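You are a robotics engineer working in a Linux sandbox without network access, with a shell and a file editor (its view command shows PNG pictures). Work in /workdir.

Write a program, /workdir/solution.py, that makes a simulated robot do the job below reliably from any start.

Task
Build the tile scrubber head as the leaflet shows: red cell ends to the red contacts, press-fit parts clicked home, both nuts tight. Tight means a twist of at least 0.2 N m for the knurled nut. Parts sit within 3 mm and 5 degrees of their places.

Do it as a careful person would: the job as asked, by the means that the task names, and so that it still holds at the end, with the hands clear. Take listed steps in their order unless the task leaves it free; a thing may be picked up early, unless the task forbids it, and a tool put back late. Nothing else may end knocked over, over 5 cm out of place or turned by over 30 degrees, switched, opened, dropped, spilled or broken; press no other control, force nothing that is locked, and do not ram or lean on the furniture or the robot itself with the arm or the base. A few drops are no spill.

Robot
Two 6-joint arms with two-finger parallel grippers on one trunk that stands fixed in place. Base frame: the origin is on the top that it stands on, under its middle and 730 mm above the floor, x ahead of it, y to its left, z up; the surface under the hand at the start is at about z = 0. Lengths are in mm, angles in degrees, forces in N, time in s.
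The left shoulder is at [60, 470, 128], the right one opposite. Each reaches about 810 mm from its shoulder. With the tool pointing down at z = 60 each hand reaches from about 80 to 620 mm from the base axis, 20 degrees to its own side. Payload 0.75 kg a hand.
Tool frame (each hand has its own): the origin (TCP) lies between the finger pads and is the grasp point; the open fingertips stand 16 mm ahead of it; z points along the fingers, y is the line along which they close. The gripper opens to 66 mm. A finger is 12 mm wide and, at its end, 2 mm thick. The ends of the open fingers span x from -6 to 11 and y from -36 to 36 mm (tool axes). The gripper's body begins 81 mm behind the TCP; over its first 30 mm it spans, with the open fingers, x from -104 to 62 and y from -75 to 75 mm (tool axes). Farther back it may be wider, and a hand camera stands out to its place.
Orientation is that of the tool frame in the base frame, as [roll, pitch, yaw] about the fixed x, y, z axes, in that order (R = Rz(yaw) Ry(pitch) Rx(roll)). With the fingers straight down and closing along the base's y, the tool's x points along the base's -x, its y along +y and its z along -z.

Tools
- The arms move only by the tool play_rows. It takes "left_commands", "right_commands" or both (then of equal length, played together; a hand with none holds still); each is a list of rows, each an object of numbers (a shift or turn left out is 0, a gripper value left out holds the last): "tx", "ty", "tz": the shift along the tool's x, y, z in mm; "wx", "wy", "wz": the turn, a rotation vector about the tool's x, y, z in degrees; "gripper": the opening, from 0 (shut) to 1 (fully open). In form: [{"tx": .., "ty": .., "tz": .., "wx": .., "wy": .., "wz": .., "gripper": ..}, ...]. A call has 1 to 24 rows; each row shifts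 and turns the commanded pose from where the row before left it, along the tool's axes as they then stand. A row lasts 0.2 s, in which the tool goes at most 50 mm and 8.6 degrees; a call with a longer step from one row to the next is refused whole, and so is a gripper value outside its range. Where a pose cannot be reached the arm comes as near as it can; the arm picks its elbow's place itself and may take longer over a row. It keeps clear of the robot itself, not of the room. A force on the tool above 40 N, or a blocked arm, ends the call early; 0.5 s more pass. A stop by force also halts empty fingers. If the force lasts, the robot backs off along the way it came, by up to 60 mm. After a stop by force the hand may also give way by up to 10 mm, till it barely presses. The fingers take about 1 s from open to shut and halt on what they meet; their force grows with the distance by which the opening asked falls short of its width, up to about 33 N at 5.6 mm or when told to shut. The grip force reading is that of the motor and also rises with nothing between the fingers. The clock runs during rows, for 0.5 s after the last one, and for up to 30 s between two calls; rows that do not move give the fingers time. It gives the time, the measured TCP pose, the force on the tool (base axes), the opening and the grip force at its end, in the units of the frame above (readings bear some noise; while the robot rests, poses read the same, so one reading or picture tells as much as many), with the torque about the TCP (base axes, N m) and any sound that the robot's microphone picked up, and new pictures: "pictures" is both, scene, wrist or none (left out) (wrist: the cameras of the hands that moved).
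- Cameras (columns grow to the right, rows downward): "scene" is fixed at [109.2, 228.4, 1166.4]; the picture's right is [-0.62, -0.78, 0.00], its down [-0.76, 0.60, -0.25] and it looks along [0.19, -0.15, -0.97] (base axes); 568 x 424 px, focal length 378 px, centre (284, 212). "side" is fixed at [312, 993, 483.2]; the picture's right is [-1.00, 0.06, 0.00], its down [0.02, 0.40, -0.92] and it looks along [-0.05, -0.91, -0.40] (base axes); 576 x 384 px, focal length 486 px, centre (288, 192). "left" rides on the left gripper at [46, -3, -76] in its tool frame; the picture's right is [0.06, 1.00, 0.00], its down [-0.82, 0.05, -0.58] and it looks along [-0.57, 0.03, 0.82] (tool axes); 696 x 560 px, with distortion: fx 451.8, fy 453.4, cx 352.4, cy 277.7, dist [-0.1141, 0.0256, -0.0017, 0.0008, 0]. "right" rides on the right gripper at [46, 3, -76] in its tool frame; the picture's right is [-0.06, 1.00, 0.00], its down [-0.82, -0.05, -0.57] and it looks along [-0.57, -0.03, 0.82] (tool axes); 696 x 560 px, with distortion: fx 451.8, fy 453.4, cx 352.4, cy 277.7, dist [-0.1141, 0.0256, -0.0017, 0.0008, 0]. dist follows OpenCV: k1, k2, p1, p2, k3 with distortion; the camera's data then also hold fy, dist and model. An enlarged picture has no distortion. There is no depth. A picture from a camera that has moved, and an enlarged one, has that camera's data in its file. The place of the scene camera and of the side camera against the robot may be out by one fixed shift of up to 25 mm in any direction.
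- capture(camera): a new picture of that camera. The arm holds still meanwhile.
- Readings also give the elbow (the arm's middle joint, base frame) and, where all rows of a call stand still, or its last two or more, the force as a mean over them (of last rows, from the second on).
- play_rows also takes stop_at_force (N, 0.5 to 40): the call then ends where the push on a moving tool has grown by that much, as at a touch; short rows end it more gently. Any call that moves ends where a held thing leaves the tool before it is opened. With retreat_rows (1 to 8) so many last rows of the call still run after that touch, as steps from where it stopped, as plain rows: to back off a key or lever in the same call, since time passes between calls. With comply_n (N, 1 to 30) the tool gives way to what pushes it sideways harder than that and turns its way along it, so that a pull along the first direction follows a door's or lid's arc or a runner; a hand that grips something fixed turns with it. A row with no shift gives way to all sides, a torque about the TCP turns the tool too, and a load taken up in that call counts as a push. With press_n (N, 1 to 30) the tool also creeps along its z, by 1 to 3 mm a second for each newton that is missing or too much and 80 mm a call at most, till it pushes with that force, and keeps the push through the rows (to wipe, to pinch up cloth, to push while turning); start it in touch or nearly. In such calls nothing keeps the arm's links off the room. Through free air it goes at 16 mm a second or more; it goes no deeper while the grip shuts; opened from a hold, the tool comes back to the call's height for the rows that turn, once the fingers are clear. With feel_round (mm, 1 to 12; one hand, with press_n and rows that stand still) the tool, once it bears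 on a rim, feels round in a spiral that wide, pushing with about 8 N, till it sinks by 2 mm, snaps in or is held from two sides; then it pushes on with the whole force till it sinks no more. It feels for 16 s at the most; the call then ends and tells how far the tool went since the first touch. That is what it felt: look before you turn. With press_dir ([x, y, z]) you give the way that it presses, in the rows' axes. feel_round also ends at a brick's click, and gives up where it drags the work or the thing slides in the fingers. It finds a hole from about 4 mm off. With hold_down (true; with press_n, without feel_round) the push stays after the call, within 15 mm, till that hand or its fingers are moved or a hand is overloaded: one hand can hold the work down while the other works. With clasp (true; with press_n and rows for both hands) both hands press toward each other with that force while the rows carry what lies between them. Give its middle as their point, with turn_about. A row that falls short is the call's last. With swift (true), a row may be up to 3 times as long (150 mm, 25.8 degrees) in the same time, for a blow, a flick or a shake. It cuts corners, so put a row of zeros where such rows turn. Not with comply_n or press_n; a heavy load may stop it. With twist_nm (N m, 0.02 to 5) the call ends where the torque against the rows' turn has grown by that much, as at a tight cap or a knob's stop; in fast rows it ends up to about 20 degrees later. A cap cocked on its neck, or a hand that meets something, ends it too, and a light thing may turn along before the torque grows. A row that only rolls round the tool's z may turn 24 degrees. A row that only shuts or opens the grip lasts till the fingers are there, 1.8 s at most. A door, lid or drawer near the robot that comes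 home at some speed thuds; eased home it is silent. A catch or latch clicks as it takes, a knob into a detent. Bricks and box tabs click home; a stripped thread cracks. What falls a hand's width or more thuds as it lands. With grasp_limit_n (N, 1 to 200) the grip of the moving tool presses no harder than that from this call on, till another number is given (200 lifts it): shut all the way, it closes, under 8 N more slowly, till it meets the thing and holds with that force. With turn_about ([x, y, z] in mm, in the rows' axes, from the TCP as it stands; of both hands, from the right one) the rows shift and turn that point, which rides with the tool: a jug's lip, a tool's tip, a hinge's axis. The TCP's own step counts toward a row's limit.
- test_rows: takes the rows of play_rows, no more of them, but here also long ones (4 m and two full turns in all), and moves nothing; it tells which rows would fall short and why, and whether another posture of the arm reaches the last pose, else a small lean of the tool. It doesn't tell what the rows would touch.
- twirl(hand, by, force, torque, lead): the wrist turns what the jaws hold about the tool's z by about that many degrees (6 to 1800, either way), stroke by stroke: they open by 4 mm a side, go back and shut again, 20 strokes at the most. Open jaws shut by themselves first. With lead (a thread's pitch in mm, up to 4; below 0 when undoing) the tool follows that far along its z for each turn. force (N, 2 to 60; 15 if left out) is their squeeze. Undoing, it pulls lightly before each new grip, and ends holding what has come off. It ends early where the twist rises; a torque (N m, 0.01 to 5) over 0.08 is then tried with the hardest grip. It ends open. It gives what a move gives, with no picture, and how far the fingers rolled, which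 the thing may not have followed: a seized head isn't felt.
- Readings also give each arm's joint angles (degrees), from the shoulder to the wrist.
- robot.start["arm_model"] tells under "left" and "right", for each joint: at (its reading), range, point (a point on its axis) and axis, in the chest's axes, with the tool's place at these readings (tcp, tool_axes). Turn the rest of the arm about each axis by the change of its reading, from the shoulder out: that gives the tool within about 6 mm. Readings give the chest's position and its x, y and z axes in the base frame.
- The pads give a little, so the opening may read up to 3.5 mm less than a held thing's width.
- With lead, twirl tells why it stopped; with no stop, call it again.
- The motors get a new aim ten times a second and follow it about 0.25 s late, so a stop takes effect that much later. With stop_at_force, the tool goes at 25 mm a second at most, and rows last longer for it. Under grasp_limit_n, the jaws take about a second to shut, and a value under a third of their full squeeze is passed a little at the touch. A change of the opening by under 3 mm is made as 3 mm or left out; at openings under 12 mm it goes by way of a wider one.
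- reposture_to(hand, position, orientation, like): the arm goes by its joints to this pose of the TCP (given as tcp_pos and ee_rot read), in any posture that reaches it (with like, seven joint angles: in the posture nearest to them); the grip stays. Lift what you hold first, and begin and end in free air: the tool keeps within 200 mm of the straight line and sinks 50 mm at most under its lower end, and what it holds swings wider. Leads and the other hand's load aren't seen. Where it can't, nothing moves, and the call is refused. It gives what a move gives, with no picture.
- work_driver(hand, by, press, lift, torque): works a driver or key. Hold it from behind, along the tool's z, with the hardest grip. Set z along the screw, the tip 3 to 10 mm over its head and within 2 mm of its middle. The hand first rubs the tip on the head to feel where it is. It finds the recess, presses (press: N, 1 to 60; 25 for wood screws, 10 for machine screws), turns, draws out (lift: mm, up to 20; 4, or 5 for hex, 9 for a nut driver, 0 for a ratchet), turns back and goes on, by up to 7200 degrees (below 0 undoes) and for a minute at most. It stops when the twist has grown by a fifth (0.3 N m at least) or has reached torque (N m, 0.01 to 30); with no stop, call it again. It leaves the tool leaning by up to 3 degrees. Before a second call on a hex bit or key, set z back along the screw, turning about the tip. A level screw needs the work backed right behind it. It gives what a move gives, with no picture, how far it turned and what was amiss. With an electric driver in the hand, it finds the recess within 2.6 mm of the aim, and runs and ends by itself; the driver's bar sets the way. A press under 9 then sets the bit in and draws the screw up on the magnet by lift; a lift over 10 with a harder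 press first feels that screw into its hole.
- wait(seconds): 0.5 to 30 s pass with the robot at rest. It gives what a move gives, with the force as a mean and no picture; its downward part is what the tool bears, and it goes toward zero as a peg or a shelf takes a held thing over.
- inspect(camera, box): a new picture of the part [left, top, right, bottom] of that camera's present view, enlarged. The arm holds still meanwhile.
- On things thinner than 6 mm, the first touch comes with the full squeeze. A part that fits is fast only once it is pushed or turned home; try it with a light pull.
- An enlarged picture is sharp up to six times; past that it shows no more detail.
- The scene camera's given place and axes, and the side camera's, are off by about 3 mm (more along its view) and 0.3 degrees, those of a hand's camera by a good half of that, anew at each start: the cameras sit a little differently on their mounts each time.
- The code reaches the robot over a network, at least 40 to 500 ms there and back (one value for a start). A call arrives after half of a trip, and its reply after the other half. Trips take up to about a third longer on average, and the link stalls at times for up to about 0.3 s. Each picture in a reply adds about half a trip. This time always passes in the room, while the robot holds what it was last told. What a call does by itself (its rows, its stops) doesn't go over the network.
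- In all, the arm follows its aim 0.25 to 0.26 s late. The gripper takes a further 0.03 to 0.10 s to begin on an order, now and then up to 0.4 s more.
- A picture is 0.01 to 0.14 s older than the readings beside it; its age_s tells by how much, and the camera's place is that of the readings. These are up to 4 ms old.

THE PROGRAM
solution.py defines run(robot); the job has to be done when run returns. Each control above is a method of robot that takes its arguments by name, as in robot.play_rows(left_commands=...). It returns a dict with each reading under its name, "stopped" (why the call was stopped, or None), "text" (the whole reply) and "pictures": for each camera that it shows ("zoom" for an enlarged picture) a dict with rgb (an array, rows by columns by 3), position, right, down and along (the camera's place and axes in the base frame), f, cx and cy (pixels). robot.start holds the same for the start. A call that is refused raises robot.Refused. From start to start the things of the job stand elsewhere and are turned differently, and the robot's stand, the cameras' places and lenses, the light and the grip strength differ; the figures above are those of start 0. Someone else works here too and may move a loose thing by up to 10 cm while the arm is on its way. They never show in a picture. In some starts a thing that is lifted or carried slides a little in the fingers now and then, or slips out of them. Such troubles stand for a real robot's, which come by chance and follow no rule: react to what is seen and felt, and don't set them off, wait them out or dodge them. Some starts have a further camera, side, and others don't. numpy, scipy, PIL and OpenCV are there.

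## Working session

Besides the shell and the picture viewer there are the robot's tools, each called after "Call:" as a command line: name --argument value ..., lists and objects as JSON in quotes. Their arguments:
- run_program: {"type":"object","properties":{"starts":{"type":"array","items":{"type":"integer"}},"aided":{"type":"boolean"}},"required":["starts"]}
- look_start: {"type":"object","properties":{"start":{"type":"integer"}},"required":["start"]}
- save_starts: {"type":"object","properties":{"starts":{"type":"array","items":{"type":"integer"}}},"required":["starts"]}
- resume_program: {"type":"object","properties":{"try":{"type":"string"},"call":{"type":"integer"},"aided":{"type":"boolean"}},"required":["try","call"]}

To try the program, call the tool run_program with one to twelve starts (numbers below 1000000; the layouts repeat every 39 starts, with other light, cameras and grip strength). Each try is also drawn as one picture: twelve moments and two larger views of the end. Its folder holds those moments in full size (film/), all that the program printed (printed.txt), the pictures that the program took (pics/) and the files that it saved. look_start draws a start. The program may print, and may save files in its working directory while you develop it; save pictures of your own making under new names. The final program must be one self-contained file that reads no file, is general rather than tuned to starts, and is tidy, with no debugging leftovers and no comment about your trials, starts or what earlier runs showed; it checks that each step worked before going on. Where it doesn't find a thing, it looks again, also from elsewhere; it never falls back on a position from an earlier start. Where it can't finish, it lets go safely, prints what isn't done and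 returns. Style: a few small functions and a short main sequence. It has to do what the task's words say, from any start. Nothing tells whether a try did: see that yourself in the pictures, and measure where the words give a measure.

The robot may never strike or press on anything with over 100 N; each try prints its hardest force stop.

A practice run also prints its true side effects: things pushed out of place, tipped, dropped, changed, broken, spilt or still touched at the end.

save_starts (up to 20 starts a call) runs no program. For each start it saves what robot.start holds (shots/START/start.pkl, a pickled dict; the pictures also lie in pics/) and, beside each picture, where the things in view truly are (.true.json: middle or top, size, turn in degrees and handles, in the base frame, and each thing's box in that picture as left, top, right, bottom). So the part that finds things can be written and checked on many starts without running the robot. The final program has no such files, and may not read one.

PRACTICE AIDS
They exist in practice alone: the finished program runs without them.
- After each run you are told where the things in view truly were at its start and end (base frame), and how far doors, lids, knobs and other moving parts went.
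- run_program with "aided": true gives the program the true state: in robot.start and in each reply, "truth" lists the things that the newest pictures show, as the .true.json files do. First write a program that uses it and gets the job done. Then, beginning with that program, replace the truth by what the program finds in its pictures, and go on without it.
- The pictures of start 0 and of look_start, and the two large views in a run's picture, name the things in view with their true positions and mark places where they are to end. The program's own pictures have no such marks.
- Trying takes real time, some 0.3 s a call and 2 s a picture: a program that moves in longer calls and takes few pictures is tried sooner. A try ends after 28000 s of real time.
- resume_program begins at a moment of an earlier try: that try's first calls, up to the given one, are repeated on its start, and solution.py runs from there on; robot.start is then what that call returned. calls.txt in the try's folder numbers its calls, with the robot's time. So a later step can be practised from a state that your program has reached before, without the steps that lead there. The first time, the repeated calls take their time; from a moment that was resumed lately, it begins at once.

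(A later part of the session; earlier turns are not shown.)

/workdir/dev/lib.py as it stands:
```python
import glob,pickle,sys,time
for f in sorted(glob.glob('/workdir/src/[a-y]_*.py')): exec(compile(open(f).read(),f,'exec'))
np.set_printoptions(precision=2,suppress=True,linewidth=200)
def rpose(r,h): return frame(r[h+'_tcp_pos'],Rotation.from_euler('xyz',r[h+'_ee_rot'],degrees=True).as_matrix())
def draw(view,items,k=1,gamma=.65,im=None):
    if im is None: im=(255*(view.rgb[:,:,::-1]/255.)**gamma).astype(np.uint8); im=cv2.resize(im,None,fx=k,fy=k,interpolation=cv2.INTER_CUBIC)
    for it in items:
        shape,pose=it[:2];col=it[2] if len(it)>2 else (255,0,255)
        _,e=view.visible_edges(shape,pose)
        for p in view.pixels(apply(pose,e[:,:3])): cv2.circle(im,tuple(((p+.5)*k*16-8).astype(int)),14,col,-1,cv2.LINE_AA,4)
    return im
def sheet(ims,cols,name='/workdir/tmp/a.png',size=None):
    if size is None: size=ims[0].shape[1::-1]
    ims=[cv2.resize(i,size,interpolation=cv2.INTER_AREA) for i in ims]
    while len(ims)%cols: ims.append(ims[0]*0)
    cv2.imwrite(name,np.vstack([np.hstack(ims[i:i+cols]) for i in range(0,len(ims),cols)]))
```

```bash
cd /workdir; sed -n 262,323p src/f_arm.py; sed -n 1,76p src/h_bench.py
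```

```text
    def set_fingers(self, opening):
        self.play([self.aim], opening)

    def roll(self, angle, pace, opening, sink=0.0, look=False, **options):
        """Sets the fingers, lowers the aim by sink and rolls the tool about its z at that many degrees a row; True if the twist stopped it."""
        count, aim = math.ceil(abs(angle) / pace), self.raised(self.aim, -sink)
        down = [row_between(forward(self.hand, self.aim)[0], forward(self.hand, aim)[0])] * bool(sink)
        self.aim = np.r_[aim[:5], aim[5] + self.side * angle]
        self.send([{"gripper": opening / OPEN}, *down, *[{"wz": angle / count}] * count, *[{"wz": 0.0}] * look], look, **options)
        return bool(self.reply["stopped"])

    def picture(self):
        """The hand's picture from the last move, or else a new one."""
        if self.hand not in (self.reply.get("pictures") or {}):
            self.send([{"tz": 0.0}], True)
        return self.reply["pictures"][self.hand]

    def margin(self, terrain, tools, opening):
        """The least height over the terrain of the hand and its load, at each of these tool poses."""
        heights = [headroom(terrain, tools, FINGER_POINTS, opening), headroom(terrain, tools, BODY_POINTS)]
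        if self.load:
            heights.append(headroom(terrain, tools, apply(self.hold, self.load.kind.skin).astype(np.float32)))
        return np.min(heights, axis=0)

    def way_up(self, terrain, joints, opening):
        """Joint path from a pose straight up till the hand and its load are in the clear."""
        rise = min(6 - float(self.margin(terrain, self.tool(joints), opening)), 120)
        return [joints, *self.rising(joints, rise)] if rise > 0 else [joints]

    def travel(self, terrain, goal, opening=None, look=True):
        """Goes up, over and down to these joint angles, well clear of the terrain."""
        width = max(self.width, opening or 0)
        up, down = self.way_up(terrain, self.joints, self.width), self.way_up(terrain, goal, width)[::-1]
        options = []
        for lift in (0, 3, 6, 10, 15, 21, 28, 36):
            corners = [up[-1], *(end - np.eye(6)[1] * np.clip(end[1] - PARK[1], 0, lift) for end in (up[-1], down[0])), down[0]]
            path = self.paced(corners, 0.3)
            tools = np.array([self.tool(joints) for joints in path])
            room = np.minimum(self.margin(terrain, tools, width), self.margin(BLANKET, tools, width)).clip(-80)
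            wanted = [room[end] + 0.3 * norm(tools[:, :3, 3] - tools[end, :3, 3]) + 0.3 * norm(path - path[end]) for end in (0, -1)]
            options.append(((np.minimum(np.minimum(*wanted), 22) - room).max(), corners))
            if options[-1][0] < 1.5:
                break
        over = min(options, key=lambda option: option[0])[1]
        rise, fall = (list(self.paced(leg, 0.3)) if len(leg) > 1 else [] for leg in (up, down))
        if rise and opening is not None:
            self.follow(rise, free=False)
        self.follow([*rise * (opening is None), *self.paced(over, 0.97), *fall, goal], opening, look=look)

    def paced(self, corners, pace):
        """The rows of a joint path, at that share of the top speed, with an eased start and end."""
        dense = np.vstack([corners[0], *(np.linspace(a, b, int(norm(b - a) / 6) + 2)[1:] for a, b in zip(corners, corners[1:]))])
        tools = [forward(self.hand, joints)[0] for joints in dense]
        steps = np.array([gap(a, b) for a, b in zip(tools, tools[1:])])
        rows = np.r_[0, np.cumsum(np.maximum(norm(steps[:, :3]) / 45, norm(steps[:, 3:]) / 8.2) / pace + 1e-6)]
        speeds = np.minimum(np.arange(1, math.ceil(rows[-1]) + 3) / 2.5, 1)
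        times = np.cumsum(np.minimum(speeds, speeds[::-1]))
        return np.column_stack([np.interp(times * rows[-1] / times[-1], rows, column) for column in dense.T])


BLANKET = Terrain([])
BLANKET.heights[:] = 40.0
# ---------------------------------------------------------------- the bench: what is where

def blocks(*boxes):
    shape = Shape()
    for corners in boxes:
        shape.solid(corners)
    return shape


BOARD = blocks(box((-160, 168.5), (-449, 449), (TABLE, 0)), *(box((k * 74, k * 85), (-103, 103), (0, 10)) for k in (-1, 1)),
               *(box((-58, 58), (k * 121, k * 131), (0, 10)) for k in (-1, 1)),
               *(box((-134, -110), (k * 60 - 34, k * 60 + 34), (0, 4.1)) for k in (-1, 1)))
BOARD.line((-150, 449.5, 0), (160, 449.5, 0)).line((-150, -449.5, 0), (160, -449.5, 0))
LEAFLET = blocks(box((168, 360), (-222, 222), [TABLE]) + box((253, 360), (-222, 222), [133]) + box([360], (-222, 222), [320]))
CLOTH = box((185, 360), (335, 530), (TABLE, 8))
FENCES = blocks(CLOTH, box((285, 360), (-700, 700), (TABLE, 900)), box((-520, 360), (-700, -603), (TABLE, 900)))
SURROUNDS = blocks(CLOTH, box((215, 330), (-700, 700), (TABLE, 0)), box((-400, 330), (-700, -598), (TABLE, 0)),
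                   box((-400, 330), (602, 700), (TABLE - 1, TABLE)))
BOARD_POINTS = np.array(box(range(-150, 160, 20), range(-440, 450, 20), [0.0]))
BENCH_POINTS = np.array(box(range(-310, 211, 20), range(-600, 601, 20), [5.0]))
KIN = [[PLATE], [RING], [DISC], [LOCK], [DRIVE], [CELL], [IDLER], [MODULE], [MOTOR], [NUT, FUSE, PINION]]  # alike in colour
OUTLOOKS = np.array([(0, 0, 0), (-100, 520, 0), (80, 500, 0), (90, 260, 0), (-150, 260, 0), (-200, 0, 0), (120, -20, 0), (-150, -260, 0),
                     (90, -260, 0), (80, -480, 0), (-100, -500, 0)], float)
STILL = np.zeros((6, 6))
SEEN = 0.42  # the share of its edges from which on a part counts as seen


def variance(shift, angle):
    return np.linalg.inv(firmness(shift, angle))


class Part:
    def __init__(self, kind, pose):
        self.kind, self.pose = kind, pose

    @property
    def middle(self):
        return apply(self.pose, self.kind.middle)

    @property
    def in_housing(self):
        return (np.abs(self.middle[:2]) < (73, 120)).all()


def pieces(parts):
    return [(part.kind.rough, part.pose) for part in parts]


def realigned(view, pose, shift):
    """The pose, swung about the camera till it has moved by that many pixels."""
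    eye, swing = view.pose[:3, 3], turn(np.degrees(view.pose[:3, :3] @ [-shift[1], shift[0], 0] / view.focal[0]))
    return frame(eye + swing @ (pose[:3, 3] - eye), swing @ pose[:3, :3])


def enlarged(robot, scene, points, fineness=1.4):
    """One picture of the part of the scene around these points, pieced together from enlargements."""
    zoom = min(6.0, fineness / scene.scale_at(points.mean(axis=0)))
    pixels = np.clip(scene.pixels(points), 0, scene.size - 1)
    low, high, tile = np.floor(pixels.min(axis=0)), pixels.max(axis=0) + 1, np.floor(scene.size / zoom)
    canvas = np.zeros((*np.ceil((high - low) * zoom).astype(int)[::-1], 3), np.uint8)
    centre = (scene.centre + 0.5 - low) * zoom
    for cell in np.unique((pixels - low) // (tile - 2), axis=0):
        corner = np.minimum(low + cell * (tile - 2), scene.size - tile)
        piece = robot.inspect(camera="scene", box=[*map(int, corner), *map(int, corner + tile)])["pictures"]["zoom"]
        k = zoom * scene.focal[0] / piece["f"]
        shift = centre - k * np.array([piece["cx"], piece["cy"]]) + 0.5 * (k - 1)
        cv2.warpAffine(piece["rgb"], np.c_[k * np.eye(2), shift], canvas.shape[1::-1], canvas, borderMode=cv2.BORDER_TRANSPARENT)
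    return dict(rgb=canvas, f=zoom * scene.focal[0], cx=centre[0], cy=centre[1])


def rough_housing(scene):
    """The housing's place in the base frame, from the teal of its rim."""
    points = np.array(box(range(200, 600, 20), range(-400, 400, 20), [-TABLE]))
    scene.board = scene.commonest_tone(points)
    spots = scene.on_plane(np.argwhere(scene.likeness(dict(teal=1)) > 0)[:, ::-1], RIM - TABLE - 10)
    for _ in range(2):
```

```bash
cd /workdir; ls runs/014_start18 | head -30; wc -l runs/014_start18/trace.txt; grep -n "Setback\|FORCE\|stop" runs/014_start18/trace.txt | cut -c1-200 | head -40
```

```text
calls.txt
film
film.png
log.pkl
pics
printed.txt
scene_15.png
scene_222.png
scene_231.png
scene_233.png
scene_235.png
scene_237.png
scene_286.png
solution.py
trace.txt
501 runs/014_start18/trace.txt
102:  72  193.6 STOPPED stopped in row 4 (right hand): the force on the tool passed its limit at 40 N (the reading
104:  72  193.6 SETBACK in dip stopped in row 4 (right hand): the force on the tool passed its limit at 40 N (the reading
335: 190  517.1 STOPPED stopped in row 3 (left hand): the force on the tool passed its limit at 40 N (the readings
336: 190  517.1 SETBACK in dip stopped in row 3 (left hand): the force on the tool passed its limit at 40 N (the readings
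337: 190  517.1   TRIAL stopped
477: 298  796.8 STOPPED stopped in row 9 (right hand): the force on the tool passed its limit at 40 N (the reading
478: 298  796.8 SETBACK in line_up stopped in row 9 (right hand): the force on the tool passed its limit at 40 N (the reading
479: 299  799.7 STOPPED stopped in row 10 (right hand): the force on the tool passed its limit at 40 N (the readin
480: 299  799.7 SETBACK in let_go stopped in row 10 (right hand): the force on the tool passed its limit at 40 N (the readin
481: 300  802.4 STOPPED stopped in row 10 (right hand): the force on the tool passed its limit at 40 N (the readin
482: 300  802.4 SETBACK in let_go stopped in row 10 (right hand): the force on the tool passed its limit at 40 N (the readin
483: 301  804.9 STOPPED stopped in row 9 (right hand): the force on the tool passed its limit at 40 N (the reading
484: 301  804.9 SETBACK in let_go stopped in row 9 (right hand): the force on the tool passed its limit at 40 N (the reading
485: 302  807.3 STOPPED stopped in row 9 (right hand): the force on the tool passed its limit at 40 N (the reading
486: 302  807.3 SETBACK in let_go stopped in row 9 (right hand): the force on the tool passed its limit at 40 N (the reading
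488: 303  810.1 STOPPED stopped in row 11 (right hand): the force on the tool passed its limit at 40 N (the readin
489: 303  810.1 SETBACK in let_go stopped in row 11 (right hand): the force on the tool passed its limit at 40 N (the readin
490: 304  812.9 STOPPED stopped in row 11 (right hand): the force on the tool passed its limit at 40 N (the readin
491: 304  812.9 SETBACK in let_go stopped in row 11 (right hand): the force on the tool passed its limit at 40 N (the readin
492: 305  815.8 STOPPED stopped in row 10 (right hand): the force on the tool passed its limit at 40 N (the readin
493: 305  815.8 SETBACK in let_go stopped in row 10 (right hand): the force on the tool passed its limit at 40 N (the readin
494: 306  818.5 STOPPED stopped in row 10 (right hand): the force on the tool passed its limit at 40 N (the readin
495: 306  818.5 SETBACK in let_go stopped in row 10 (right hand): the force on the tool passed its limit at 40 N (the readin
496: 307  821.1 STOPPED stopped in row 8 (right hand): the force on the tool passed its limit at 40 N (the reading
497: 307  821.1 SETBACK in let_go stopped in row 8 (right hand): the force on the tool passed its limit at 40 N (the reading
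498: 308  823.6 STOPPED stopped in row 9 (right hand): the force on the tool passed its limit at 40 N (the reading
499: 308  823.6 SETBACK in let_go stopped in row 9 (right hand): the force on the tool passed its limit at 40 N (the reading
```

```bash
cd /workdir; sed -n 425,482p runs/014_start18/trace.txt | cut -c1-220; cat dev/ev.py | head -120
```

```text
 253  665.3   stroke from [-0.5  1.7 13.3] to [-0.3  1.2 -5.6] [0.  0.  0.2]
 254  667.2   stroke from [-0.3  1.2 -5.6] to [-0.6  0.  -1.1] [-0.6 -0.2  0.1]
 255  672.9   roll 300 [24.   0.   0.7] J6 -149.2 tip [-56.3   0.5  70.8] w24.4 M [-0.36, -0.07, 0.07] F [-6.6, 11.0, 0.9] 9.8
 256  676.8   roll -300 [24 36] J6 149.6 tip [-57.5   0.4  69. ] w36.5 M [-0.28, -0.3, -0.01] F [-8.8, 14.1, -2.5] 0.1
 256  676.8   register True s0.70 e97 [ 0.9 -0.5  0.  -0.2 -0.1 -0. ]
 256  676.8   SEEN s0.70 e66 [ 0.7  0.3 -3.2 -0.1 -0.7  0. ]
 257  681.5   roll 300 [24.  0.  0.] J6 -149.6 tip [-56.3   0.4  67.9] w24.4 M [-0.13, 0.11, 0.01] F [-0.7, 4.2, 0.7] 10.3
 258  685.4   roll -300 [24 36] J6 149.5 tip [-58.2  -0.2  67.1] w36.5 M [0.3, 0.27, -0.04] F [3.6, -5.9, 3.5] 0.0
 258  685.4   register True s0.71 e93 [ 0.6 -0.6  0.1 -0.2 -0.1 -0.1]
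 258  685.4   SEEN s0.68 e64 [ 0.7  0.2 -4.  -0.4 -0.4 -0. ]
 259  690.1   roll 300 [24.  0.  0.] J6 -149.5 tip [-56.6   1.1  66.3] w24.4 M [-0.46, -0.15, 0.04] F [-8.0, 14.2, -0.6] 10.1
 260  694.0   roll -300 [24 36] J6 149.4 tip [-57.7   1.2  65.8] w35.4 M [-0.23, -0.15, -0.01] F [-9.4, 15.4, -3.7] 0.0
 260  694.0   register True s0.69 e84 [ 0.7 -1.   0.2 -0.3 -0.1 -0. ]
 260  694.0   SEEN s0.70 e65 [ 0.8  0.3 -4.6 -0.  -0.5 -0. ]
 261  698.7   roll 300 [24.  0.  0.] J6 -149.5 tip [-56.7   0.9  64.9] w24.4 M [-0.11, -0.03, 0.01] F [4.2, -6.9, 5.0] 9.7
 262  702.6   roll -300 [24 36] J6 149.6 tip [-58.5   0.9  63.7] w35.4 M [-0.27, -0.26, -0.02] F [-9.4, 15.0, -5.9] 0.1
 262  702.6   register True s0.67 e78 [ 0.8 -1.2  0.5 -0.4 -0.1  0.3]
 262  702.6   SEEN s0.68 e62 [ 0.8 -0.1 -5.1  0.1  0.3  0. ]
 263  707.4   roll 300 [24.  0.  0.] J6 -149.6 tip [-56.1   1.   63.4] w24.4 M [-0.19, -0.14, 0.12] F [-2.3, 3.2, 0.4] 10.0
 264  711.3   roll -300 [24 36] J6 149.5 tip [-58.3   0.6  63.9] w35.4 M [-0.05, -0.13, -0.01] F [-4.9, 7.6, -1.7] 0.0
 264  711.3   register True s0.69 e81 [ 0.8 -1.3  0.6 -0.4 -0.1  0.6]
 264  711.3   SEEN s0.70 e64 [ 0.8  0.2 -6.  -0.4 -0.5  0. ]
 265  713.4   roll 87 [24 36] J6 63.6 tip [-58.3   0.1  63.6] w35.4 M [0.15, 0.21, 0.01] F [5.5, -10.9, 3.2] 0.0
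 266  719.9   roll 126 [6. 0. 0.] J6 -62.4 tip [-54.7   2.5  63.6] w23.8 M [0.4, -0.08, 0.1] F [-1.8, 5.6, 0.4] 33.4
 267  722.4   roll -126 [24 36] J6 62.9 tip [-57.3  -1.1  64.7] w36.0 M [0.39, 0.15, -0.08] F [8.4, -13.6, 5.6] 0.1
 267  722.4   register True s0.61 e217 [ 0.4  0.7 -1.   0.3 -0.1 -0.4]
 267  722.4   SEEN s0.69 e67 [ 0.6  1.  -7.4 -0.7  1.1  0. ]
 268  728.1   roll 126 [6. 0. 0.] J6 -62.5 tip [-54.9   1.4  63.9] w24.1 M [0.36, 0.37, 0.04] F [4.3, -4.9, 1.0] 32.9
 269  730.6   roll -126 [24 36] J6 62.8 tip [-58.1  -0.3  64.1] w36.0 M [0.36, 0.12, -0.07] F [5.5, -9.9, 4.4] 0.0
 269  730.6   register True s0.61 e217 [ 0.3  1.4 -1.   0.4 -0.  -0.4]
 269  730.6   SEEN s0.53 e40 [-0.   0.6 -6.5 -2.   1.5  0. ]
 270  736.2   roll 126 [6. 0. 0.] J6 -62.4 tip [-54.6   1.8  63.5] w24.1 M [0.21, 0.13, 0.06] F [-2.3, 6.0, -0.2] 32.9
 271  738.8   roll -126 [24 36] J6 62.9 tip [-58.    1.3  63.5] w36.2 M [0.23, 0.23, -0.02] F [-2.5, 6.1, -0.7] 0.1
 271  738.8   register True s0.61 e198 [ 0.4  1.7 -0.7  0.5 -0.1 -0.4]
 271  738.8   UNSEEN s0.25 e0 [-0.1  0.2 -7.5 -0.6 -0.1  0. ]
 271  738.8 SETBACK in nut_height the nut is not on its stud
 272  742.8   let go 44 w44.1
 286  750.3 survey origin [395.4   6.1  17. ] missing [] inside ['knurled nut'] scene moved [ 0.1 -1.7  0.   0.  -0.   0.5]
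 286  750.3 PART 11 knurled nut cpu 119
 288  767.0 overlook [-56.   0.  76.] 190 left
 288  767.0   register True s0.62 e387 [ 1.2  2.4  0.9  0.4 -0.1 -0.4]
 288  767.0   UNSEEN s0.19 e-8 [ 0.2  0.3  1.9 -0.9  0.  -0. ]
 292  783.4   register True s0.59 e322 [ 0.7  1.3 -1.8  0.2  0.3 -0.2]
 292  783.4   sight knurled nut True T m1.90 s0.72 tilt 2 [-55.4   0.3  68.3] moved [ 0.3 -0.9 -1.8] turned 1 arm [ 0.7  1.3 -1.8  0.2  0.3 -0.2]
 292  783.4  grip right w26 tooltilt 2 q [ 59.  43.  47.   1.  90. 101.]
 293  787.5   register True s0.47 e128 [ 0.2  0.8 -0.6  0.3  0.1 -0.1]
 293  787.5   sight knurled nut True  m2.05 s0.76 tilt 0 [-55.7   0.2  70. ] moved [-0.4 -0.1  1.7] turned -1 arm [ 0.2  0.8 -0.6  0.3  0.1 -0.1]
 294  790.0   fingers 36 -> 35.7 tip [-55.3   0.2  76.2]
 296  792.2   fingers 0 -> 24.1 tip [-55.2  -0.8  67. ]
 297  794.1   hold s0.68 e48 slid [ 0.1 -0.1 -0.5 -0.8  2.4  0. ] at [-54.7  -1.9  69.2] ax [ 1.6 -1.2] F [-12.4 -21.  -16.5] w24.1
 297  794.1   flipped e30 
 297  794.1  place SEAT tooltilt 2 q [59. 44. 45.  0. 91. 71.]
 298  796.8 STOPPED stopped in row 9 (right hand): the force on the tool passed its limit at 40 N (the reading
 298  796.8 SETBACK in line_up stopped in row 9 (right hand): the force on the tool passed its limit at 40 N (the reading
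 299  799.7 STOPPED stopped in row 10 (right hand): the force on the tool passed its limit at 40 N (the readin
 299  799.7 SETBACK in let_go stopped in row 10 (right hand): the force on the tool passed its limit at 40 N (the readin
 300  802.4 STOPPED stopped in row 10 (right hand): the force on the tool passed its limit at 40 N (the readin
 300  802.4 SETBACK in let_go stopped in row 10 (right hand): the force on the tool passed its limit at 40 N (the readin
exec(open('/workdir/dev/lib.py').read())
import json
KINDS={k.name:k for g in KIN for k in g}
class Run:
    def __init__(s,name):
        s.dir='/workdir/runs/%s_start%s'%tuple(name.split(':'));L=pickle.load(open(s.dir+'/log.pkl','rb'));s.__dict__.update(L)
    def pic(s,call,cam):
        p=dict(s.calls[call-1][2]['pictures'][cam]);k=sum(cam in c[2]['pictures'] for c in s.calls[:call-1])
        f=sorted((int(f.split('/')[-1].split('_')[0]),f) for f in glob.glob('%s/pics/*_%s.png'%(s.dir,cam)) if '/000_' not in f)[k][1];p['rgb']=cv2.imread(f)[:,:,::-1].copy();return p
    def view(s,e):
        scr=[(sh,e['tool']@frame((0,k*e['width']/2,0)),1.2) for sh,k in zip(FINGERS,(-1,1))]
        v=View(s.pic(e['call'],e['hand']),e['tool']@s.mounts[e['hand']] if e['tag']!='sight' else e['pose'],scr,e['board']);return v
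    def assembly(s,e): return Group([(HOUSING,np.eye(4))]+[(KINDS[n].rough,p) for n,p in e['fitted']])
    def true_origin(s):
        c=[t for t in s.truth if t['name']=='battery cell'][0]['centre'];return np.array([round((c[0]+123-45)/50)*50+45,round((c[1]-60-5)/50)*50+5,17.])
    def true(s,e,name,near):
        T=[t for t in s.calls[e['call']-1][2].get('truth',[]) if t['name']==name]
        if not T: return None
        t=dict(min(T,key=lambda t:norm(np.array(t['centre'])-s.true_origin()-near)));t['at']=np.array(t['centre'])-s.true_origin();return t
def crop(v,im,point,half,k):
    x,y=(v.pixels(point)*k).astype(int);h=int(half*k);im=np.pad(im,((2000,2000),(2000,2000),(0,0)));x,y=np.clip([x,y],-1000,2400)+2000
    return im[y-h:y+h,x-h:x+h].copy()
def show(specs,cols=4,size=400,tags=('sight','hold','seated'),full=False):
    ims=[]
    for spec in specs:
        name,calls=spec.rsplit(':',1);R=Run(name)
        for c in map(int,calls.split(',')):
            E=[e for e in R.events if e['call']==c and e['tag'] in tags] or [e for e in R.events if e['call']==c]
            e=E[-1];v=R.view(e);items=[(KINDS[n].shape,p) for n,p in e['items']]
            im=draw(v,items+([(R.assembly(e),np.eye(4),(0,255,0))] if e['tag']!='sight' and full else []),k=2)
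            if items and not full:
                K=KINDS[e['items'][0][0]];m=apply(items[0][1],K.middle);im=crop(v,im,m,min(280,1.7*K.radius*v.scale_at(m)),2)
            im=cv2.resize(im,(size,size if not full else size*560//696),interpolation=cv2.INTER_AREA);cv2.putText(im,'%s:%d %s'%(name,c,e['tag']),(4,14),0,.5,(255,255,255));ims.append(im)
    sheet(ims,cols)
if __name__=='__main__':
    a=[x for x in sys.argv[1:] if x!='full'];show(a,*((3,620) if 'full' in sys.argv else (5,360)),full='full' in sys.argv)
```

```bash
cd /workdir; python3 dev/ev.py 014:18:262,264,267,269,271,288 full; for s in 8 10 14 16 17; do echo == $s; grep -n -B7 "nut is not on its stud" runs/014_start$s/trace.txt | cut -c1-200 | head -9; done
```

```text
== 8
472- 274  843.3   register True s0.56 e28 [ 0.9  0.4 -0.1  0.1 -0.2  0.3]
473- 274  843.3   SEEN s0.73 e70 [ 0.5 -0.4 -6.7 -0.1 -0.2 -0. ]
474- 275  845.7   roll 87 [24 36] J6 -63.8 tip [-58.6   1.4  65. ] w36.4 M [-0.26, 0.22, -0.01] F [6.9, 12.3, 3.8] 0.1
475- 276  852.9   roll 126 [6. 0. 0.] J6 61.6 tip [-53.6  -0.9  64.3] w24.0 M [0.41, -0.26, 0.24] F [-2.6, -9.2, -0.1] 32.8
476- 277  855.7   roll -126 [24 36] J6 -63.1 tip [-56.9  -1.1  64.6] w36.0 M [-0.32, 0.13, -0.04] F [5.9, 9.7, 3.3] 0.1
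477- 277  855.7   register True s0.59 e79 [ 1.3  1.3  0.2  0.3 -0.4 -0.1]
478- 277  855.7   UNSEEN s0.28 e2 [ 0.3  0.1 -5.3 -0.9  1.7  0. ]
479: 277  855.7 SETBACK in nut_height the nut is not on its stud
== 10
609- 385 1087.3   register True s0.59 e77 [ 0.6  0.  -0.6  0.  -0.  -0. ]
610- 385 1087.3   SEEN s0.68 e61 [ 0.7 -0.3 -8.   0.2 -0.  -0. ]
611- 386 1091.7 STOPPED stopped in row 14 (right hand): the torque grew by the amount asked; the commanded pose is
612- 386 1091.7   roll 126 [6. 0. 0.] J6 9.2 tip [-55.9  -1.1  64.7] w24.0 M [-0.23, 0.01, -0.27] F [3.1, 6.6, 2.6] 33.1
613- 387 1094.8   let go 36 w35.9
614- 387 1094.8   register True s0.61 e230 [ 0.4 -0.  -0.7 -0.1 -0.1  0. ]
615- 387 1094.8   UNSEEN s0.33 e7 [ 0.2 -0.2 -7.5  0.1  1.1  0. ]
616: 387 1094.8 SETBACK in nut_height the nut is not on its stud
== 14
684- 491 1324.4   roll -126 [24 36] J6 62.5 tip [66.5  6.6 69. ] w36.0 M [-0.15, -0.28, -0.13] F [9.3, -3.7, 5.1] 0.1
685- 491 1324.4   register True s0.79 e34 [-0.2  0.  -0.4  0.   0.1 -0. ]
686- 491 1324.4   SEEN s0.69 e61 [ 0.3  0.7 -7.3 -0.2  0.4  0. ]
687- 492 1332.3   roll 126 [6. 0. 0.] J6 -62.2 tip [55.4 -2.8 67.8] w25.3 M [-0.3, 0.21, 0.06] F [-9.3, 9.8, -0.5] 33.0
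688- 493 1334.8   roll -126 [24 36] J6 62.5 tip [60.9  4.  68.2] w36.5 M [0.39, 0.43, -0.05] F [15.6, -15.6, 12.4] 1.2
689- 493 1334.8   register True s0.81 e35 [ 0.1  0.2  0.1  0.1 -0.1 -0.1]
690- 493 1334.8   UNSEEN s0.32 e11 [-0.1  0.3 -7.1 -1.1 -0.4 -0. ]
691: 493 1334.8 SETBACK in nut_height the nut is not on its stud
== 16
561- 336  905.3 STOPPED stopped in row 1 (left hand): the force on the tool passed its limit at 40 N (the readings
562- 336  905.3 SETBACK in roll stopped in row 1 (left hand): the force on the tool passed its limit at 40 N (the readings
563- 337  908.8   let go 9 w8.2
564- 351  917.7 survey origin [393.4   2.9  17. ] missing [] inside [] scene moved [ 0.  -1.5  0.   0.  -0.  -0. ]
565- 351  917.7 PART 12 knurled nut cpu 137
566- 353  933.3   register True s0.81 e159 [-1.3 -0.5 -0.3  0.2  0.  -0.2]
567- 353  933.3   UNSEEN s0.31 e4 [-0.2  0.2 -8.2  1.3 -1.  -0. ]
568: 353  933.3 SETBACK in nut_height the nut is not on its stud
== 17
741- 499 1541.3   roll -126 [24 36] J6 62.7 tip [55.8  0.7 68.3] w36.3 M [0.19, 0.19, -0.1] F [5.4, -4.7, 3.3] 0.1
742- 499 1541.3   register True s0.67 e48 [-1.4 -0.3 -0.4  0.1  0.2 -0.3]
743- 499 1541.3   SEEN s0.66 e66 [-0.  -0.6 -7.5 -0.2  0.9 -0. ]
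744- 500 1548.9   roll 126 [6. 0. 0.] J6 -62.1 tip [56.8  1.6 67.6] w25.0 M [0.35, 0.75, 0.13] F [9.1, -7.9, 4.4] 33.3
745- 501 1552.1   roll -126 [24 36] J6 62.5 tip [61.2  5.3 68.1] w36.0 M [-0.09, -0.3, -0.12] F [-4.4, 8.5, -1.8] 0.1
746- 501 1552.1   register True s0.71 e35 [-0.2  0.2 -0.7  0.3 -0.1 -0.4]
747- 501 1552.1   UNSEEN s0.26 e5 [-0.   0.3 -6.7 -0.9 -1.1 -0. ]
748: 501 1552.1 SETBACK in nut_height the nut is not on its stud
```

View /workdir/tmp/a.png

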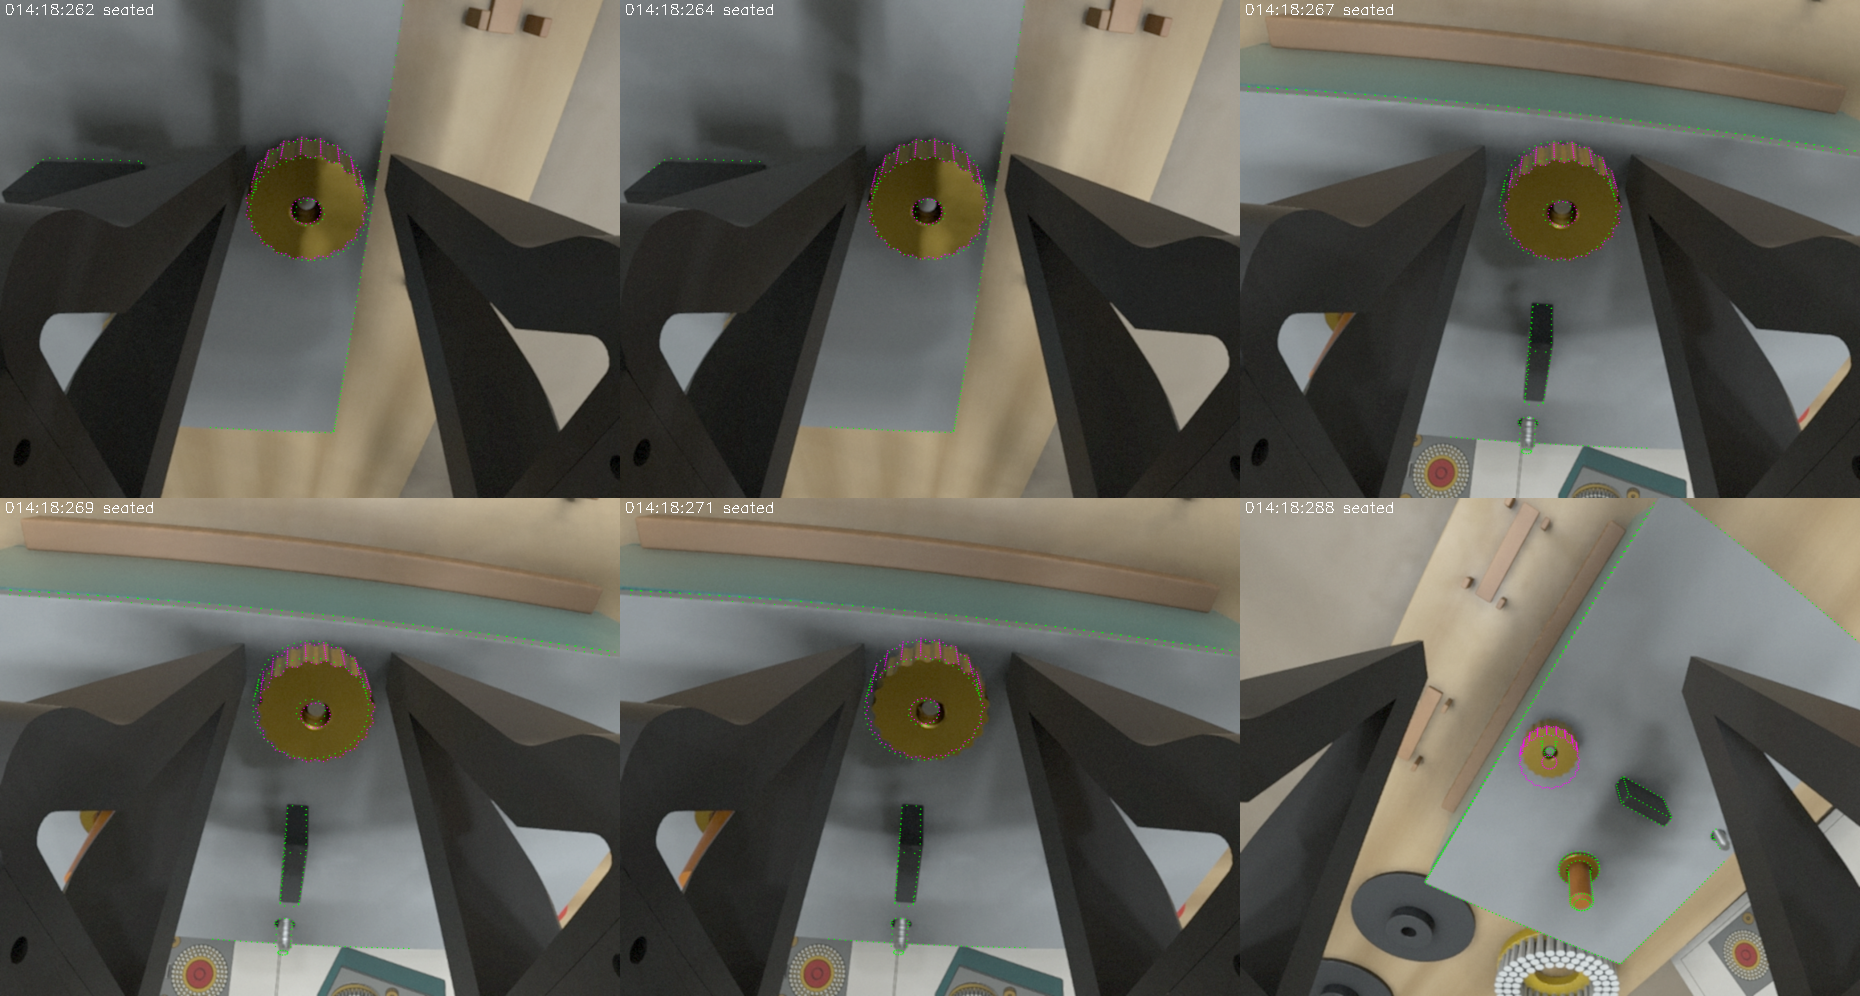

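```bash
cd /workdir; sed -n 520,563p runs/014_start16/trace.txt | cut -c1-200; echo; sed -n 640,690p runs/014_start14/trace.txt | grep -v register | cut -c1-200
```

```text
 297  791.3   roll -300 [24 36] J6 -149.4 tip [56.2 -0.6 69.7] w36.0 M [0.38, -0.19, -0.01] F [-16.5, -21.1, -7.0] 0.0
 297  791.3   register True s0.53 e140 [ 0.3 -0.6  0.4 -0.1 -0.  -0.2]
 297  791.3   SEEN s0.72 e61 [-0.9 -0.4 -1.   0.8 -0.5  0. ]
 298  797.4   roll 300 [24.  0.  0.] J6 149.4 tip [55.9  1.5 70.5] w25.1 M [0.19, -0.22, 0.02] F [-13.4, -14.4, -2.4] 11.0
 299  801.2   roll -300 [24 36] J6 -149.4 tip [56.   0.2 67.9] w36.0 M [-0.25, 0.11, -0.05] F [10.6, 12.7, 4.1] 0.1
 299  801.2   register True s0.54 e139 [ 0.5 -0.5  0.6  0.   0.  -0.3]
 299  801.2   SEEN s0.69 e55 [-0.8 -0.4 -1.3  1.   0.5 -0. ]
 300  807.0   roll 300 [24.  0.  0.] J6 149.4 tip [55.9  1.5 70.1] w25.1 M [0.41, -0.25, 0.09] F [-12.5, -15.8, -1.6] 10.7
 301  811.2   roll -300 [24 36] J6 -149.4 tip [56.2 -0.  70.8] w36.0 M [-0.36, 0.21, -0.06] F [7.0, 9.4, 4.9] 0.0
 301  811.2   register True s0.53 e138 [ 0.3 -0.2  0.1 -0.  -0.  -0.2]
 301  811.2   SEEN s0.70 e59 [-0.9 -0.5 -2.8  0.6 -0.7  0. ]
 302  817.1   roll 300 [24.  0.  0.] J6 149.7 tip [55.6  1.5 69.6] w25.1 M [0.0, 0.09, 0.05] F [2.3, 3.6, -0.4] 10.6
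 303  820.9   roll -300 [24 36] J6 -149.7 tip [56.4 -0.6 72.9] w36.0 M [0.26, -0.29, -0.02] F [-19.7, -23.3, -7.6] 0.0
 303  820.9   register True s0.54 e146 [ 0.2 -0.5 -0.7 -0.1  0.1 -0.2]
 303  820.9   SEEN s0.72 e59 [-1.1 -0.4 -4.3  0.9  0.   0. ]
 304  826.8   roll 300 [24.  0.  1.] J6 149.8 tip [56.2  0.9 70.7] w25.1 M [0.04, 0.02, 0.05] F [-9.6, -12.4, 0.6] 10.0
 305  830.7   roll -300 [24 36] J6 -149.4 tip [56.9 -0.5 69.1] w36.0 M [0.19, -0.2, 0.03] F [-8.6, -10.3, -3.3] 0.1
 305  830.7   register True s0.54 e149 [ 0.4 -0.4  0.5  0.   0.  -0.2]
 305  830.7   SEEN s0.72 e60 [-0.8 -0.4 -3.9  1.2 -0.3  0. ]
 306  836.4   roll 300 [24.  0.  0.] J6 149.7 tip [55.9  1.  67.8] w25.1 M [0.28, -0.3, 0.05] F [-7.8, -10.0, 0.1] 10.5
 307  840.3   roll -300 [24 36] J6 -149.4 tip [57.1 -0.6 68.3] w36.0 M [-0.31, 0.3, -0.01] F [12.1, 16.4, 6.1] 0.0
 307  840.3   register True s0.54 e138 [ 0.4 -0.3  0.6  0.  -0.  -0.1]
 307  840.3   SEEN s0.74 e61 [-0.8 -0.6 -4.8  0.3 -0.1  0. ]
 308  846.5   roll 300 [24.  0.  0.] J6 149.3 tip [55.8  0.7 68.9] w25.1 M [0.2, -0.07, 0.02] F [-13.6, -15.4, -0.7] 10.1
 309  850.4   roll -300 [24 36] J6 -149.4 tip [57.4 -0.9 70.2] w36.0 M [0.38, -0.19, -0.03] F [-13.8, -17.7, -5.9] 0.2
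 309  850.4   register True s0.54 e150 [ 0.3 -0.3  0.5  0.  -0.  -0.2]
 309  850.4   SEEN s0.71 e61 [-0.8 -0.4 -5.6  0.9 -0.   0. ]
 310  853.4   roll 87 [24 36] J6 -63.6 tip [57.4 -0.8 71.4] w36.0 M [0.25, -0.31, 0.04] F [-15.9, -18.9, -6.3] 0.1
 311  859.0 STOPPED stopped in row 23 (right hand): the held thing left the tool; the commanded pose is now th
 311  859.0 SETBACK in roll stopped in row 23 (right hand): the held thing left the tool; the commanded pose is now th
 312  862.2   let go 8 w7.9
 327  874.5 survey origin [393.4   2.9  17. ] missing [] inside [] scene moved [ 1.5  1.4  0.   0.  -0.   0.1]
 327  874.5 PART 12 knurled nut cpu 133
 329  890.1   register True s0.76 e174 [-1.2 -1.8  0.1 -0.  -0.2 -0.2]
 329  890.1   SEEN s0.66 e49 [-0.4 -0.3 -8.3  1.  -1.6  0. ]
 330  892.0   stroke from [-1.7 -1.1 12. ] to [-1.  -0.6 -2. ] [ 0.2 -0.1  0.1]
 331  893.9   stroke from [-1.  -0.6 -2. ] to [-1.6  0.8 -4.4] [0.3 0.5 0.2]
 332  895.7   stroke from [-1.6  0.8 -4.4] to [-0.   0.7 -3.8] [ 0.2 -0.  -0.2]
 333  897.5   stroke from [-0.   0.7 -3.8] to [-1.8  1.8 -2.2] [0.1 0.1 0.2]
 334  899.1   roll 87 [24 36] J6 64.1 tip [49.3 -3.6 68.6] w36.0 M [0.3, 0.19, 0.1] F [-0.2, -4.7, 5.3] 0.1
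 335  904.4   roll 126 [6. 0. 0.] J6 -61.6 tip [40.1 -3.8 66.9] w0.0 M [-0.12, 0.03, 0.29] F [-18.7, 12.5, 5.9] 25.7
 336  905.3 STOPPED stopped in row 1 (left hand): the force on the tool passed its limit at 40 N (the readings
 336  905.3 SETBACK in roll stopped in row 1 (left hand): the force on the tool passed its limit at 40 N (the readings
 337  908.8   let go 9 w8.2

 445 1201.0   SEEN s0.73 e59 [-0.6  0.3 -1.7  0.2 -0.1 -0. ]
 446 1203.2   stroke from [ 0.6 -1.2 14.4] to [-0.8 -0.1 -2.7] [ 0.3  0.1 -0.4]
 447 1205.1   stroke from [-0.8 -0.1 -2.7] to [-0.5  0.9 -5.6] [ 0.4  0.1 -0.2]
 448 1206.9   stroke from [-0.5  0.9 -5.6] to [-0.3 -0.7 -6.2] [ 0.3 -0.2 -0.2]
 449 1208.8   stroke from [-0.3 -0.7 -6.2] to [-1.4  0.1 -1.2] [0.2 0.1 0.1]
 450 1213.7   roll 300 [24.   0.   0.6] J6 -148.9 tip [57.3 -0.9 66.1] w24.6 M [-0.37, -0.29, 0.01] F [10.9, -14.2, 2.5] 9.8
 451 1217.5   roll -300 [24 36] J6 150.1 tip [56.4  2.9 67.5] w35.5 M [-0.3, -0.14, -0.07] F [-7.6, 12.0, -2.4] 0.1
 451 1217.5   SEEN s0.74 e60 [-0.5  0.4 -2.7  0.3  0.   0. ]
 452 1223.3   roll 300 [24.  0.  0.] J6 -149.5 tip [57.2 -0.8 67.3] w24.8 M [-0.2, -0.23, 0.07] F [-3.4, 4.6, 0.5] 9.6
 453 1227.2   roll -300 [24 36] J6 149.9 tip [54.8  3.4 67.5] w35.8 M [-0.21, -0.3, -0.06] F [-14.8, 20.3, -5.3] 0.0
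 453 1227.2   SEEN s0.71 e57 [-0.3  0.4 -3.5  0.5 -0.6 -0. ]
 454 1233.6   roll 300 [24.  0.  0.] J6 -149.0 tip [57.  -0.7 67.9] w25.0 M [-0.3, -0.33, 0.04] F [1.2, -2.6, -1.0] 10.7
 455 1237.5   roll -300 [24 36] J6 149.8 tip [56.3  3.  65.9] w35.8 M [-0.15, -0.13, -0.08] F [-3.4, 6.9, -1.6] 0.0
 455 1237.5   SEEN s0.71 e58 [-0.5  0.5 -4.2  0.1 -0.2  0. ]
 456 1243.8   roll 300 [24.  0.  0.] J6 -149.5 tip [57.3 -0.8 67.5] w25.0 M [0.19, 0.09, 0.11] F [15.5, -20.9, 6.2] 11.0
 457 1247.6   roll -300 [24 36] J6 150.0 tip [55.9  2.7 66.5] w36.2 M [-0.07, 0.05, -0.04] F [0.1, 0.6, 1.4] 0.0
 457 1247.6   SEEN s0.75 e62 [-0.5  0.5 -5.   0.3 -0.3 -0. ]
 458 1253.6   roll 300 [24.  0.  0.] J6 -149.0 tip [57.2 -0.7 67.7] w25.1 M [-0.29, -0.29, 0.02] F [0.7, -0.9, -2.0] 11.6
 459 1257.5   roll -300 [24 36] J6 150.1 tip [56.   3.6 65.8] w36.2 M [0.26, 0.43, -0.07] F [11.7, -13.6, 8.0] 0.4
 459 1257.5   SEEN s0.73 e59 [-0.6  0.4 -5.7 -0.2  0.2  0. ]
 460 1259.5   roll 87 [24 36] J6 63.9 tip [46.5 -6.  68. ] w35.5 M [0.08, 0.36, 0.11] F [8.1, -16.9, 7.0] 0.1
 461 1264.0 STOPPED stopped in row 18 (left hand): the force on the tool passed its limit at 40 N (the reading
 461 1264.0 SETBACK in roll stopped in row 18 (left hand): the force on the tool passed its limit at 40 N (the reading
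 462 1267.5   let go 25 w25.1
 479 1277.5 survey origin [389.9   7.8  17. ] missing [] inside [] scene moved [ 1.4 -0.9 -0.   0.   0.  -0.1]
 479 1277.5 PART 12 knurled nut cpu 261
 482 1296.0   SEEN s0.72 e55 [-0.4 -0.3 -6.2 -0.5 -0.   0. ]
 483 1298.1   stroke from [-0.3  2.3 12.2] to [-1.   1.1 -3. ] [-0.2 -0.4 -0. ]
 484 1299.9   stroke from [-1.   1.1 -3. ] to [-1.6  0.5 -3.2] [-0.3 -0.4 -0.1]
 485 1301.8   stroke from [-1.6  0.5 -3.2] to [-2.4  1.5 -6. ] [-0.2 -0.1 -0.1]
 486 1303.6   stroke from [-2.4  1.5 -6. ] to [-2.4 -0.4 -5.8] [-0.8 -0.3 -0.2]
 487 1305.3   roll 87 [24 36] J6 64.2 tip [52.5 -2.6 68.9] w36.0 M [0.06, 0.13, 0.06] F [-4.9, 2.3, 3.3] 0.0
 488 1311.3   roll 126 [6. 0. 0.] J6 -62.1 tip [59.2  2.3 67.7] w25.0 M [0.14, 0.55, 0.07] F [-3.3, 6.6, 0.1] 33.2
 489 1313.8   roll -126 [24 36] J6 62.5 tip [59.7  2.3 68.7] w36.0 M [-0.12, -0.19, -0.03] F [-14.5, 19.8, -5.0] 0.1
 489 1313.8   SEEN s0.68 e67 [ 0.8  0.2 -7.3 -0.2  0.6  0. ]
 490 1321.9   roll 126 [6. 0. 0.] J6 -62.1 tip [56.4 -0.8 67.5] w25.1 M [0.26, 0.76, 0.11] F [13.8, -18.2, 12.0] 33.1
 491 1324.4   roll -126 [24 36] J6 62.5 tip [66.5  6.6 69. ] w36.0 M [-0.15, -0.28, -0.13] F [9.3, -3.7, 5.1] 0.1
 491 1324.4   SEEN s0.69 e61 [ 0.3  0.7 -7.3 -0.2  0.4  0. ]
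 492 1332.3   roll 126 [6. 0. 0.] J6 -62.2 tip [55.4 -2.8 67.8] w25.3 M [-0.3, 0.21, 0.06] F [-9.3, 9.8, -0.5] 33.0
 493 1334.8   roll -126 [24 36] J6 62.5 tip [60.9  4.  68.2] w36.5 M [0.39, 0.43, -0.05] F [15.6, -15.6, 12.4] 1.2
 493 1334.8   UNSEEN s0.32 e11 [-0.1  0.3 -7.1 -1.1 -0.4 -0. ]
```

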